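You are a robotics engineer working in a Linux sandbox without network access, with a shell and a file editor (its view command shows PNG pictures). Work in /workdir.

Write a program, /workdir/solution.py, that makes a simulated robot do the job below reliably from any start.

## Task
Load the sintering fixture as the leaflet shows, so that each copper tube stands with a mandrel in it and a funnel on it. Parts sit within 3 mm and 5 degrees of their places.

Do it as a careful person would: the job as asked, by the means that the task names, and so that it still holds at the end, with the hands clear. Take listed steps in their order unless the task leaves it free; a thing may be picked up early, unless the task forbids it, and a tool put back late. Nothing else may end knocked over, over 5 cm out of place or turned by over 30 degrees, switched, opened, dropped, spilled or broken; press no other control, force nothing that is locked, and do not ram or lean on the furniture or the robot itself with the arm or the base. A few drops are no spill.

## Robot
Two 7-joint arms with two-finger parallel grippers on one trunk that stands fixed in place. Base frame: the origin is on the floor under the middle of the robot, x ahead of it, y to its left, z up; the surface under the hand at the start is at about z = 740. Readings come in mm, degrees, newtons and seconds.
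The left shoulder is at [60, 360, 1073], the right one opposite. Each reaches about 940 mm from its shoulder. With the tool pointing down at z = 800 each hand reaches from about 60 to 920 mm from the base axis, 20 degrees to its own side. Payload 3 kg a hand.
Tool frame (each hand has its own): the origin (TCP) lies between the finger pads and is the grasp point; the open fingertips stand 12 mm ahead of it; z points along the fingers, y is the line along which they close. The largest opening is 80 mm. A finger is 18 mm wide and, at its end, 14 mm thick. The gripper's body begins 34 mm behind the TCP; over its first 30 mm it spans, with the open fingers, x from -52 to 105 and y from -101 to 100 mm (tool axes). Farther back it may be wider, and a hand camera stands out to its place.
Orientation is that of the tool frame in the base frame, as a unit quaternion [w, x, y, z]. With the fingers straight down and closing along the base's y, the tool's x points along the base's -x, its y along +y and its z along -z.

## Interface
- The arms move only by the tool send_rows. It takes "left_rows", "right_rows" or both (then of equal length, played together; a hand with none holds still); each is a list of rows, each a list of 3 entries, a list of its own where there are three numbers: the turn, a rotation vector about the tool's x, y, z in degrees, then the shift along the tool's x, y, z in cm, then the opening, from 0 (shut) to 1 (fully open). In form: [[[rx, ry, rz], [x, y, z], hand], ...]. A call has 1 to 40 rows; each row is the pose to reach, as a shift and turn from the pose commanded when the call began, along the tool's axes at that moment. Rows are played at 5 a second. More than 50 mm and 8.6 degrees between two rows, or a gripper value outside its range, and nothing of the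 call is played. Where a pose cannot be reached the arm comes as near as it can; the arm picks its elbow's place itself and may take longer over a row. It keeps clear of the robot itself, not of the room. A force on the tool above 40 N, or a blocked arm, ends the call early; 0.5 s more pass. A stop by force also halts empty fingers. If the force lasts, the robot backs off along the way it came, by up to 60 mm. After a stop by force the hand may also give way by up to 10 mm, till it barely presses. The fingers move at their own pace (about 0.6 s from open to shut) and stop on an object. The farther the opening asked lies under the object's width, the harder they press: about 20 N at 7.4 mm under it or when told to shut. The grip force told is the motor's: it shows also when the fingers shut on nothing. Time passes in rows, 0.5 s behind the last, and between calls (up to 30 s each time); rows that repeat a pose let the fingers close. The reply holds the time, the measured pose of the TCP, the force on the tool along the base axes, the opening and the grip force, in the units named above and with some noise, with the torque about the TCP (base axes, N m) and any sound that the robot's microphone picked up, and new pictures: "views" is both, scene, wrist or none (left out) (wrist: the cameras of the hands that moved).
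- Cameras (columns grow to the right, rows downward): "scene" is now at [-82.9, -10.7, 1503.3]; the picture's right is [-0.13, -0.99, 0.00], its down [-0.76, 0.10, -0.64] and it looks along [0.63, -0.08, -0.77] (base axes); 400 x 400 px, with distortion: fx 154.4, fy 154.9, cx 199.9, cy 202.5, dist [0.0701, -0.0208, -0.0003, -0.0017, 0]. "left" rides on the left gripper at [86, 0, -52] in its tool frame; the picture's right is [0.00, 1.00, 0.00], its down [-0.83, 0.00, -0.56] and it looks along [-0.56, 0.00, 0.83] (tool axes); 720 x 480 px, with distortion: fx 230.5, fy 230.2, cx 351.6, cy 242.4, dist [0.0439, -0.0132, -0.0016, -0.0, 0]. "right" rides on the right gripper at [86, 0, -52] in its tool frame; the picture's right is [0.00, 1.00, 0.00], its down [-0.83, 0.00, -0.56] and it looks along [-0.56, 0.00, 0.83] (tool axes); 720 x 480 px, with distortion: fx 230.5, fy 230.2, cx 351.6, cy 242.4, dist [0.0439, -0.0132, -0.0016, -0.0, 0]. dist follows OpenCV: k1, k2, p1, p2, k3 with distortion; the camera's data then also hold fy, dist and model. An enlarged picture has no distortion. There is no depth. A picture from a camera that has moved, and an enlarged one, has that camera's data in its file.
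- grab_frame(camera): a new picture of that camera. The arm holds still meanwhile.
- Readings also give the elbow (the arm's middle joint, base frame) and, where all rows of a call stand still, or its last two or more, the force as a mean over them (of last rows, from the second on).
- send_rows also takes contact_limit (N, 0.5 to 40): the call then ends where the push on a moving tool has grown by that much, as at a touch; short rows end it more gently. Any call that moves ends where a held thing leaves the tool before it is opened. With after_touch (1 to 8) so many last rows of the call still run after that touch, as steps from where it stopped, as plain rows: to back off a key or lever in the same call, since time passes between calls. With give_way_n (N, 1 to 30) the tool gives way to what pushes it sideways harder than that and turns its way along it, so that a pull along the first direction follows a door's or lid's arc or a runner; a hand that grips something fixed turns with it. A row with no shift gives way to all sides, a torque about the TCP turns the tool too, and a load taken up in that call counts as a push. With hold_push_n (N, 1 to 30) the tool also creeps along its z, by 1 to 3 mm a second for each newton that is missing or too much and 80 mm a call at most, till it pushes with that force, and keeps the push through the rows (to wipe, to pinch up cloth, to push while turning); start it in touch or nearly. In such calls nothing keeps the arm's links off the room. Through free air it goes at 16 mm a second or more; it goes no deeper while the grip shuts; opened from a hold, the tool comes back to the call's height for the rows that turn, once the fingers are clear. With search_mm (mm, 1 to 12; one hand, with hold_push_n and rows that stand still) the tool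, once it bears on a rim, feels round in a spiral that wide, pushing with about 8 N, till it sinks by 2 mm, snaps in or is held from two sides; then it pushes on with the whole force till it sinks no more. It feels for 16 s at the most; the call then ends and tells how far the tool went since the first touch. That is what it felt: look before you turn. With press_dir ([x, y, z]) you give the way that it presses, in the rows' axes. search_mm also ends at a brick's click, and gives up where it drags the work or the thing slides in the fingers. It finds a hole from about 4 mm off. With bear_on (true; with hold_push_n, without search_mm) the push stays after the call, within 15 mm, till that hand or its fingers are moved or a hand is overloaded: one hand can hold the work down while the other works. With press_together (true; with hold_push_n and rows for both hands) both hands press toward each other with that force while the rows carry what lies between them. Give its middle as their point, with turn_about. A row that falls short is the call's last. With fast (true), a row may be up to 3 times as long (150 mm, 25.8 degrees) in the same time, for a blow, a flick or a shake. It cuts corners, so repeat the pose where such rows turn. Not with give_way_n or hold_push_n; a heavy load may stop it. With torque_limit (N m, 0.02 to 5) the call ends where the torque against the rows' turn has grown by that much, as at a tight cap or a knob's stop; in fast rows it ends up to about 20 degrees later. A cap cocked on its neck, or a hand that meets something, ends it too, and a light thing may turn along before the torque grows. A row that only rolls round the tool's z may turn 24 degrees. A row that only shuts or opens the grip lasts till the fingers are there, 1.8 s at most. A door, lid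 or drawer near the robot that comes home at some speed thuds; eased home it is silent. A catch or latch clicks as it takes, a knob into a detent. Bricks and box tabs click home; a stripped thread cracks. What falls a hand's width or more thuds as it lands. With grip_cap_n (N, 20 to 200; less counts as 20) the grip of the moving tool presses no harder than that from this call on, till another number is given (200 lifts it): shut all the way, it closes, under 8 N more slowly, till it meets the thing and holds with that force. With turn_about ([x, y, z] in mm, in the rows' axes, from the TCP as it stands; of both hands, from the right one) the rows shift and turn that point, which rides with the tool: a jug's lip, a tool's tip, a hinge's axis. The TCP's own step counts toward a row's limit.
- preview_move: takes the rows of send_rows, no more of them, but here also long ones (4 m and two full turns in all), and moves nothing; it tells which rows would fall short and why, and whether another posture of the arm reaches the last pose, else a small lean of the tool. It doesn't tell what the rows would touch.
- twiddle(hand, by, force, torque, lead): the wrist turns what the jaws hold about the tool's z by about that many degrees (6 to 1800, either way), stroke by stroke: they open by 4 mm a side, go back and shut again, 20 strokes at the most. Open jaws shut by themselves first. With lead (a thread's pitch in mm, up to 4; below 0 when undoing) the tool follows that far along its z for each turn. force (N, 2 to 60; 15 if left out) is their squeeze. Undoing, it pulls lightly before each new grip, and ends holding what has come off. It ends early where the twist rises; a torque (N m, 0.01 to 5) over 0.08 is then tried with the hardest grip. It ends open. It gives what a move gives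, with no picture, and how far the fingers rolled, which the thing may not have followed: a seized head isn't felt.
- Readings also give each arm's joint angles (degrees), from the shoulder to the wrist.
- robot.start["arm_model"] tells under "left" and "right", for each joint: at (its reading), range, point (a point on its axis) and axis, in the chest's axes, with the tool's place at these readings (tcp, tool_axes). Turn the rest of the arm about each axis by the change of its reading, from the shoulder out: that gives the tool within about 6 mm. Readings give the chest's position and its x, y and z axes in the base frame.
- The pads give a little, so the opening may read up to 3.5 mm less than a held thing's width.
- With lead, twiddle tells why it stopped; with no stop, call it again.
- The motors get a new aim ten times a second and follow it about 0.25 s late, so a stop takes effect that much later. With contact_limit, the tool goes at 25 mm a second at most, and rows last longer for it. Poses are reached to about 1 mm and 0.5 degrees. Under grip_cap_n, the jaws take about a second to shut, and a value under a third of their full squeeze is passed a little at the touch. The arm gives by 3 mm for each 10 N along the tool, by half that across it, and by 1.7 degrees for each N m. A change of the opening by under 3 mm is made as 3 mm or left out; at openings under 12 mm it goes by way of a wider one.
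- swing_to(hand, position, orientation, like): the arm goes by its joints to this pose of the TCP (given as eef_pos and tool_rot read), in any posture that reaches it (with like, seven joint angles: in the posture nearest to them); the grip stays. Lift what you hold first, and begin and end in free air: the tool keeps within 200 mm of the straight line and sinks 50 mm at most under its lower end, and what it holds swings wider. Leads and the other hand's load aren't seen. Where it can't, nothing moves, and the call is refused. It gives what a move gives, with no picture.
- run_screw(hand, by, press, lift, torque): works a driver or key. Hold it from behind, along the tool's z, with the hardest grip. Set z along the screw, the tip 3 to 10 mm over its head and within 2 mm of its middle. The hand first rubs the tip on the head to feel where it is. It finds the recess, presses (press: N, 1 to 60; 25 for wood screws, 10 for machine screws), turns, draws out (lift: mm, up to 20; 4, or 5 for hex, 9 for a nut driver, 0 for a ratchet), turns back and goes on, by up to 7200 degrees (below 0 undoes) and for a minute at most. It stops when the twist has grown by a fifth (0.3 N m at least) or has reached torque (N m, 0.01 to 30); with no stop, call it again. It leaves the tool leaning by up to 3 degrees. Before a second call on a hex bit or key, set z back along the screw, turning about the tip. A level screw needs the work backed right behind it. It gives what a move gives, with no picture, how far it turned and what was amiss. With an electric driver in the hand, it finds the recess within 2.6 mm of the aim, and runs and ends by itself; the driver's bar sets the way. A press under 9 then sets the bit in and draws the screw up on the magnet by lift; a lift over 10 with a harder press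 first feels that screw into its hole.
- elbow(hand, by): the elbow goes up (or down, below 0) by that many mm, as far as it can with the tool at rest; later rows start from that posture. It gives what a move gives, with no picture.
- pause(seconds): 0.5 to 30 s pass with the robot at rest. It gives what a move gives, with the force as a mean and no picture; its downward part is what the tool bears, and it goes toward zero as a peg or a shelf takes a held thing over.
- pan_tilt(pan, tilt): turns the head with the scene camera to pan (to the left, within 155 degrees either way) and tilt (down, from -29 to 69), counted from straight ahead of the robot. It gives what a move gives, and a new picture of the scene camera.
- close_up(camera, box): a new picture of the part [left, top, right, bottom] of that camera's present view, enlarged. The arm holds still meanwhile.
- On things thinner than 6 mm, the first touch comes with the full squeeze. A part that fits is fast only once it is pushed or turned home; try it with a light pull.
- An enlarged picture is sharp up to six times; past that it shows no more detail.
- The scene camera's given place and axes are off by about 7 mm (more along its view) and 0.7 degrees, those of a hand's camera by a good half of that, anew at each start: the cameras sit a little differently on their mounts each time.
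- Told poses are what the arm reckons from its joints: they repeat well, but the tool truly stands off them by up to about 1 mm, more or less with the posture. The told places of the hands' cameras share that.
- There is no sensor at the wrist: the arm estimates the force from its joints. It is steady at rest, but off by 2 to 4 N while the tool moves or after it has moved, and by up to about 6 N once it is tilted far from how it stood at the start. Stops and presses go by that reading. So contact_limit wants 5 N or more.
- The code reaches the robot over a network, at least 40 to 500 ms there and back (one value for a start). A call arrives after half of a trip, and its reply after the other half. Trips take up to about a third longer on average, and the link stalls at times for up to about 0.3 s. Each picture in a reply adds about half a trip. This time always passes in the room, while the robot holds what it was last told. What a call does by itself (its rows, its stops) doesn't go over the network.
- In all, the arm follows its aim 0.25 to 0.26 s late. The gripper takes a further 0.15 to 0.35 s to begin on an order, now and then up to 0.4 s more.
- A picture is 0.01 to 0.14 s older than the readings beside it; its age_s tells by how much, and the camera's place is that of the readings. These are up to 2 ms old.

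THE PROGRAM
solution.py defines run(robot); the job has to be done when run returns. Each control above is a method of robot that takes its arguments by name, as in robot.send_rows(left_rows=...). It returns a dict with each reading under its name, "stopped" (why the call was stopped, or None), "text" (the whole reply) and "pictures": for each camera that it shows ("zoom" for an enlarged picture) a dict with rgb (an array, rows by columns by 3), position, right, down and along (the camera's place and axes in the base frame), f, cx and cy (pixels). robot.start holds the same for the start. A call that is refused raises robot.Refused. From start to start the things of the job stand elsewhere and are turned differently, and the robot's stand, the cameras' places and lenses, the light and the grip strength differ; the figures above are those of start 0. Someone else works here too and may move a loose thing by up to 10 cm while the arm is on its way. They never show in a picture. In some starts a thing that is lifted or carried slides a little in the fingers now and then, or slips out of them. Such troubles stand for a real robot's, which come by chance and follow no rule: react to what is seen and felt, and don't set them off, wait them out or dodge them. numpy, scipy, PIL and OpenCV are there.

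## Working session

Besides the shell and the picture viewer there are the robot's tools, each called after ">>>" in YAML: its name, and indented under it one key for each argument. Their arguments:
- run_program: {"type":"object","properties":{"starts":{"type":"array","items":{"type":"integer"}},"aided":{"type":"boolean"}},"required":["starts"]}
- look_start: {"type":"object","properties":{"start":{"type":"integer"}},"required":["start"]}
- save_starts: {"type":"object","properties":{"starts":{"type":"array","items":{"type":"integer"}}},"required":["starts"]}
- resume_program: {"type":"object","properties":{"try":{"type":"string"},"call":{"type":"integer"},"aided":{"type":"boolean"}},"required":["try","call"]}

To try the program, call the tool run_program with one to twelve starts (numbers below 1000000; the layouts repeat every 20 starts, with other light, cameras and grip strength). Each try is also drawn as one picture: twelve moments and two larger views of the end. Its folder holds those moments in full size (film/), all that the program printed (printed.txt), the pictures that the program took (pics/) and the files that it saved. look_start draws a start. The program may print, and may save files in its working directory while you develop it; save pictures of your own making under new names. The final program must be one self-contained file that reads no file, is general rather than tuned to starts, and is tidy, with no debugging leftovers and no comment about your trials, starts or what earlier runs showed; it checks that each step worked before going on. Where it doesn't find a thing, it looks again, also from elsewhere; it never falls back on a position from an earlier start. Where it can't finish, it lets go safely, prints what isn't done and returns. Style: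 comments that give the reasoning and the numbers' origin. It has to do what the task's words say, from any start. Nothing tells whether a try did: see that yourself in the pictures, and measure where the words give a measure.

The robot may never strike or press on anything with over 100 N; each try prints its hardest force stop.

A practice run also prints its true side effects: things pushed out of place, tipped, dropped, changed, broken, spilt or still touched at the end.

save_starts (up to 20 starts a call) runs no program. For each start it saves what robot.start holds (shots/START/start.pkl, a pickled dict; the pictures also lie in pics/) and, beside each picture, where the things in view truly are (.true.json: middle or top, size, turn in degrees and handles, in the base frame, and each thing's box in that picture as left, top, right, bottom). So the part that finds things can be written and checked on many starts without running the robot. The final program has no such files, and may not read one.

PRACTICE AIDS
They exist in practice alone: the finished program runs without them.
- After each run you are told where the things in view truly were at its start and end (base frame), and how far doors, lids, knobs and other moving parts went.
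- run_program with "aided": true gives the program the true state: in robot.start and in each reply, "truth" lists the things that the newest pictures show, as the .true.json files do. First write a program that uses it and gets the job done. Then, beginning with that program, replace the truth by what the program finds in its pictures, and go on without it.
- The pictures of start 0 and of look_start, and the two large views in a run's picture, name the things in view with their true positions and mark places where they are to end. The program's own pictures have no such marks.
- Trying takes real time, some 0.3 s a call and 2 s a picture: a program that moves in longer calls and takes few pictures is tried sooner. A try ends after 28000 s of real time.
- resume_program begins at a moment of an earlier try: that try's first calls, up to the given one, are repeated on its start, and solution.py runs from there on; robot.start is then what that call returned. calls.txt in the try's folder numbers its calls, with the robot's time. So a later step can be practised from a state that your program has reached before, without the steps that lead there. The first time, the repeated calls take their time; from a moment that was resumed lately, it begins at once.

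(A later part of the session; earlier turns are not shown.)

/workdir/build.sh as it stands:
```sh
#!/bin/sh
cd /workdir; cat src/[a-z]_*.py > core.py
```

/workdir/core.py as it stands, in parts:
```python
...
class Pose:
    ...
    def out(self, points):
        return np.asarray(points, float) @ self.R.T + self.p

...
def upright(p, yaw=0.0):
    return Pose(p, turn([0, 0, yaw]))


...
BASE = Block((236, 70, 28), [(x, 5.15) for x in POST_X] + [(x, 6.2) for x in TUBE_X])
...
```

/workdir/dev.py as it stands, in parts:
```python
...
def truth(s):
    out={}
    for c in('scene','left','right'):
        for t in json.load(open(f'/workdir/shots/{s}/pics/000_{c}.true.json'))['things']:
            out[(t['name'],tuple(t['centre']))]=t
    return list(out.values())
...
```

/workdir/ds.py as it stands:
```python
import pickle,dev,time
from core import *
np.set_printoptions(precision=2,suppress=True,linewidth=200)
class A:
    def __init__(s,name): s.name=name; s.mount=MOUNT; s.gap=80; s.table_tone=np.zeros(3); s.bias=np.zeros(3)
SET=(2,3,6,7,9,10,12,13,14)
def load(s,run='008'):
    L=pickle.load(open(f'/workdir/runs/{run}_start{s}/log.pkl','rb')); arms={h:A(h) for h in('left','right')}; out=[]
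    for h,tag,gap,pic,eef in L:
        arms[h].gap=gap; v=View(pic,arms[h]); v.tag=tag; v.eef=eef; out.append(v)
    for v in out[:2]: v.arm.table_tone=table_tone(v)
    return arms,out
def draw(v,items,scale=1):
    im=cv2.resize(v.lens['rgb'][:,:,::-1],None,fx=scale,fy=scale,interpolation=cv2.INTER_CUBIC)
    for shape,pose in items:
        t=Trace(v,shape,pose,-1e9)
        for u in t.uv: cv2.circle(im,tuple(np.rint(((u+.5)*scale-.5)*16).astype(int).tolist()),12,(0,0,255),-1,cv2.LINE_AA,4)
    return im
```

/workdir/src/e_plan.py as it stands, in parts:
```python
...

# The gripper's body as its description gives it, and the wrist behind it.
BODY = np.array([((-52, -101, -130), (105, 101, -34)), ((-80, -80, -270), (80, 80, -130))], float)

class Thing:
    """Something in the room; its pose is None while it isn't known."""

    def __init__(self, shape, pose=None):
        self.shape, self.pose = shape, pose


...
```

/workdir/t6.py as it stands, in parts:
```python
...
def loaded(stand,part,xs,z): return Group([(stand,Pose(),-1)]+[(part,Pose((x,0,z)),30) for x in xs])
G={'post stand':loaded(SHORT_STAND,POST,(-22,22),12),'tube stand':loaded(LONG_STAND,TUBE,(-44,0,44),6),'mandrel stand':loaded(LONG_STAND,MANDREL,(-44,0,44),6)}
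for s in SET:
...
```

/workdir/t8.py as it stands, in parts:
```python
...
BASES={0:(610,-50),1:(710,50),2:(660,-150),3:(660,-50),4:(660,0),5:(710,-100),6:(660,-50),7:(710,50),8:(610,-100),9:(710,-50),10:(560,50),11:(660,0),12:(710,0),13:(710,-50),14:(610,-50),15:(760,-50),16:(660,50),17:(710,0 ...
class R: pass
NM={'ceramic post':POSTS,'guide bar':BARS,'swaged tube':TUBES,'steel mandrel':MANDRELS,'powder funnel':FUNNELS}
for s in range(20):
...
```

View /workdir/v.png

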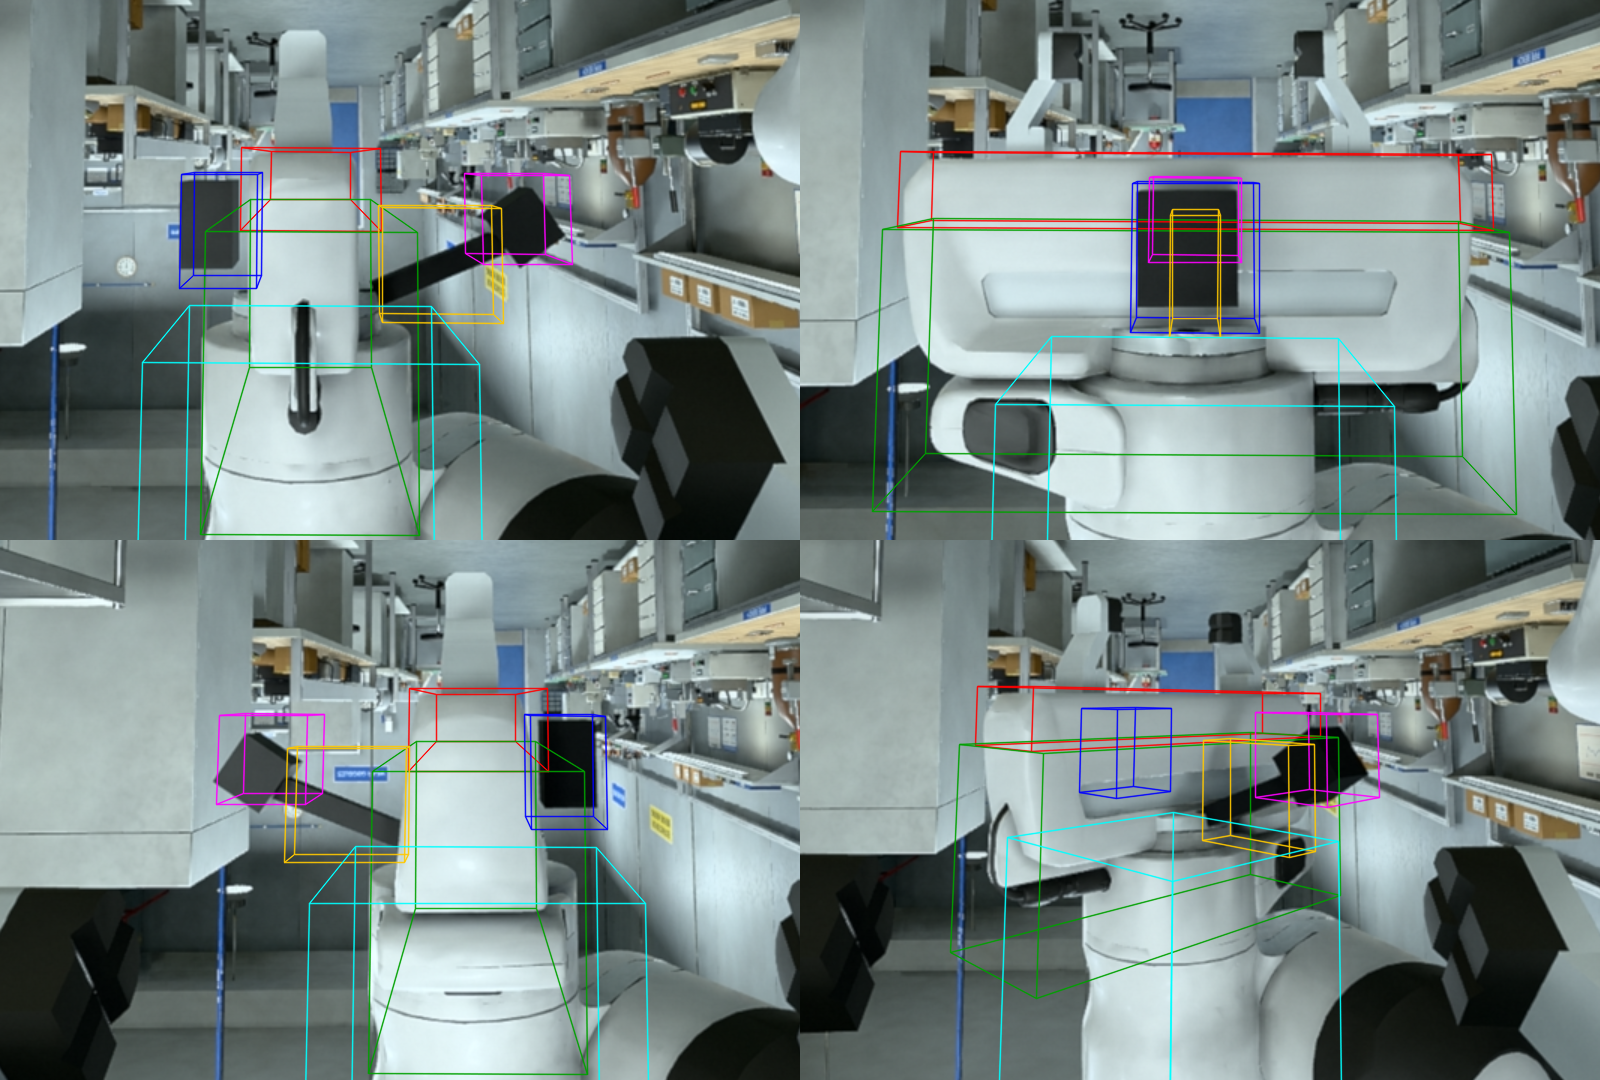

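```bash
cd /workdir && python - <<'EOF'
s=open('src/e_plan.py').read()
a=s.index("# The gripper's body as"); b=s.index("class Thing:")
s=s[:a]+'''# The hand above its fingers, as boxes in the tool frame, measured with the other hand's
# camera: the body's slim front and its back, the box on one side, the camera on the other,
# the camera's stalk, and the wrist.
BODY = np.array([((-23, -102, -60), (23, 102, -34)), ((-33, -105, -150), (33, 105, -60)),
                 ((-53, -20, -90), (-22, 20, -44)), ((70, -20, -86), (108, 20, -44)),
                 ((30, -12, -105), (80, 12, -56)), ((-65, -65, -270), (65, 65, -110))], float)


'''+s[b:]
open('src/e_plan.py','w').write(s)
EOF
sh build.sh; python t8.py
```

```text
0 pR0.3(90,30) pL0.1(-15,-30) gR0.4(87,90) tL0.9(-45,-45) tL0.9(-45,-45) tL0.9(0,-30) mL1.0(-60,-45) mR1.1(45,30) mR1.0(0,30) fL0.1(-60,-45) fR0.3(-15,60) fR1.3(0,60,p-12) 6
1 pR0.4(60,30) pL0.0(-15,-15) gL0.7(-142,-90) tL1.1(30,-30) tL1.0(30,0) tL0.8(-15,-30) mR1.5(45,30) mR2.2(45,45,p12) mR2.8(15,30,p12) fL0.3(-45,-45) fL1.2(-45,-60,p12) fR2.3(0,60,p12) 4
2 pR0.2(60,15) pR0.1(45,30) g**NONE[ 530. -261.] tR2.0(60,15) tR2.3(60,45,p12) tL1.7(-15,-30) mR1.2(-45,15) mR1.2(-45,15) mR1.0(0,15) fR0.1(45,45) fR0.3(15,60) fR0.3(0,60) 4
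3 pR0.2(60,60) pL0.0(-30,-30) gR4.4(90,90,p12) tL1.7(15,-30) tL1.0(15,-30) tL0.8(-15,-30) mR1.1(45,30) mR1.1(45,30) mR1.0(0,30) fR0.2(0,45) fR0.3(15,60) fL1.8(-15,-60,p12) 6
4 pR0.2(60,30) pL0.1(-15,-30) gR2.8(89,90,p12) tL1.0(30,-30) tL1.0(30,-30) tL0.8(-15,-30) mR1.2(-30,15) mR1.2(-30,30) mR1.0(15,30) fR0.1(45,45) fR0.3(15,60) fR0.3(-0,60) 3
5 pR0.2(60,15) pR0.2(45,30) gR0.4(54,90) tR3.5(45,-0,p24) tL3.1(30,-30,p12) tL2.1(-15,-30,p12) mR1.1(45,30) mR1.1(45,30) mR1.0(-0,15) fR0.2(60,45) fR0.3(0,60) fR0.3(-0,60) 3
6 pR0.2(60,30) pL0.0(-30,-30) gR0.3(36,90) tL1.6(-45,-45) tL0.9(-45,-45) tL0.8(-15,-30) mR1.1(-15,15) mR1.1(-15,15) mR1.0(0,30) fR0.2(30,45) fR0.3(0,60) fL2.2(-180,-60) 5
7 pL1.2(-45,-45,p12) pL0.1(0,-15) gL0.6(-124,-90) tL1.0(-45,-30) tL0.9(-45,-30) tL0.8(-0,-0) mR1.4(60,30) mR2.2(45,45,p12) mR2.8(15,30,p12) fL0.3(-45,-45) fR1.3(0,60,p12) fR2.7(15,60,p12) 3
8 pR0.3(90,30) pL0.0(-30,-30) gL0.3(-83,-90) tL1.2(-45,-45) tL0.9(-30,-30) tL0.8(-15,-30) mR1.1(-15,15) mR1.1(-15,15) mR1.0(-0,30) fR0.2(30,45) fR0.3(45,60) fR0.3(-15,60) 4
9 pR1.9(45,165,p12) pL0.2(-15,15) gR3.1(102,90,p-12) tL2.8(-30,-30,p12) tL2.1(-30,-30,p12) tL1.0(-15,-30) mR1.2(60,30) mR1.2(-30,15) mR1.2(15,30) fR0.2(-0,45) fR0.3(60,60) f**NONE[768.  -6.] 4
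10 pL0.2(-45,-45) pL0.1(-15,-15) gR0.5(77,90) tL1.0(30,-30) tL1.0(30,-30) tL0.8(-15,-30) mR1.2(-15,30) mR1.2(-15,30) mR1.0(15,30) fR0.1(45,45) fR0.2(45,60) fR0.6(-0,60) 7
11 pL1.0(30,-45) pL0.1(-15,-30) gR0.4(93,90) tL0.9(-45,-45) tL0.9(-45,-30) tL0.9(0,-30) mR1.1(-15,15) mR1.1(-15,30) mR1.0(15,30) fL0.1(-45,-45) fR0.2(30,60) fR0.2(15,60) 3
12 pL2.2(-30,-60,p24) pL0.0(-15,-15) g**NONE[ 549. -220.] tL2.2(-45,-30,p12) tL1.1(-45,-30) tL0.8(-15,-30) mR1.1(45,30) mR1.3(45,30) mR2.1(15,30,p12) fR0.2(0,45) fR0.5(0,60) fR1.8(15,60,p12) 4
13 pR0.3(45,30) pL0.2(-15,15) gR0.4(34,90) tL2.8(-30,-30,p12) tL2.1(-30,-30,p12) tL1.0(-15,-30) mR1.0(30,30) mR1.0(30,30) mR1.2(-0,30) fR0.2(15,45) fR0.3(0,60) f**NONE[763. -41.] 3
14 pR0.2(45,0) pR0.1(45,45) gL0.3(-50,-90) tL0.8(-45,-45) tL0.9(-45,-45) tL0.8(-15,-30) mR1.0(30,30) mR1.0(30,30) mR1.0(15,30) fR0.2(0,45) fR0.4(-30,60) fR0.3(0,60) 2
15 pR1.2(45,30,p12) pL1.2(-15,-45,p12) gR1.8(53,90,p12) tL4.7(-60,-30,p36) tL3.6(-60,-30,p24) tL2.4(-15,-30,p12) mR1.6(45,30) mR2.2(45,30,p12) mR2.4(0,30,p12) fR0.6(15,45) fR1.4(-0,60,p12) fR4.2(0,60,p24) 3
16 pL0.4(-45,-90) pL0.1(0,-15) gR0.3(39,90) tL1.0(30,-30) tL1.0(30,-30) tL0.8(-15,-30) mL1.0(-45,-30) mR1.2(-15,30) mL1.5(-45,-30) fR0.2(-0,45) fR0.4(15,60) fR4.1(165,60) 4
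17 pR1.7(45,30,p12) pL0.2(-15,15) gR0.5(64,90) tL2.1(-30,-30,p12) tL1.0(-15,-30) tL0.8(-15,-30) mR1.2(-30,15) mR1.5(-30,30) mR2.1(15,30,p12) fR0.1(30,45) fL0.4(-45,-60) fR1.3(-0,60,p12) 3
18 pL3.0(-60,-45,p24) pL0.1(-15,-15) gR0.7(143,90) tL2.8(-30,-30,p12) tL2.2(-30,-30,p12) tL1.0(-15,-30) mR1.2(-30,15) mR1.2(-30,15) mR1.2(15,30) fR0.2(30,45) fR0.2(30,60) fR0.5(60,60) 3
19 pL2.1(-60,-45,p12) pL0.0(-15,-15) gR0.6(84,90) tL2.1(-30,-30,p12) tL1.0(-15,-30) tL0.9(-0,-0) mR1.0(15,15) mR1.3(15,30) mR2.1(0,30,p12) fR0.1(45,45) fL0.5(-30,-60) fL1.3(-30,-60,p12) 4
```

```bash
cd /workdir && cat > t10.py <<'EOF'
from ds import *
exec(open('t8.py').read().split('class R')[0].split('\n',1)[1])
ims=[]
for s in (2,12,9,13,3,16):
    im=np.full((560,560,3),255,np.uint8)
    def px(p): return (int((450-p[1])*.56),int((1100-p[0])*.56))
    def rect(p,size,c): cv2.polylines(im,[np.array([px(q) for q in p.out(np.array([[1,1,0],[1,-1,0],[-1,-1,0],[-1,1,0]])*size/2)])],True,c,1)
    rect(upright([*BASES[s],740],90),BASE.size,(0,0,0))
    for t in dev.truth(s):
        p=upright([*t['centre'][:2],740],t['yaw']); rect(p,np.array(t['size']),(255,0,0) if 'funnel' in t['name'] else (0,0,200))
        if s in(2,12) and t['name'] in('guide bar','mandrel stand','steel mandrel'): print(s,t['name'],t['centre'],t['yaw'])
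        if 'bar' in t['name']: rect(p,np.array([46,204,0]),(0,180,0))
    cv2.putText(im,str(s),(5,20),0,.7,0); ims.append(im)
cv2.imwrite('v.png',np.vstack([np.hstack(ims[:3]),np.hstack(ims[3:])]))
EOF
python t10.py
```

```text
2 guide bar [530.0, -261.0, 746.0] 94.0
2 steel mandrel [638.0, -401.0, 813.0] -93.0
2 steel mandrel [636.0, -444.0, 813.0] -93.0
2 steel mandrel [634.0, -488.0, 813.0] -93.0
2 mandrel stand [636.0, -444.0, 755.0] -93.0
12 guide bar [549.0, -220.0, 746.0] 89.0
12 steel mandrel [647.0, -181.0, 813.0] -87.0
12 steel mandrel [649.0, -224.0, 813.0] -87.0
12 steel mandrel [651.0, -268.0, 813.0] -87.0
12 mandrel stand [649.0, -224.0, 755.0] -87.0
```

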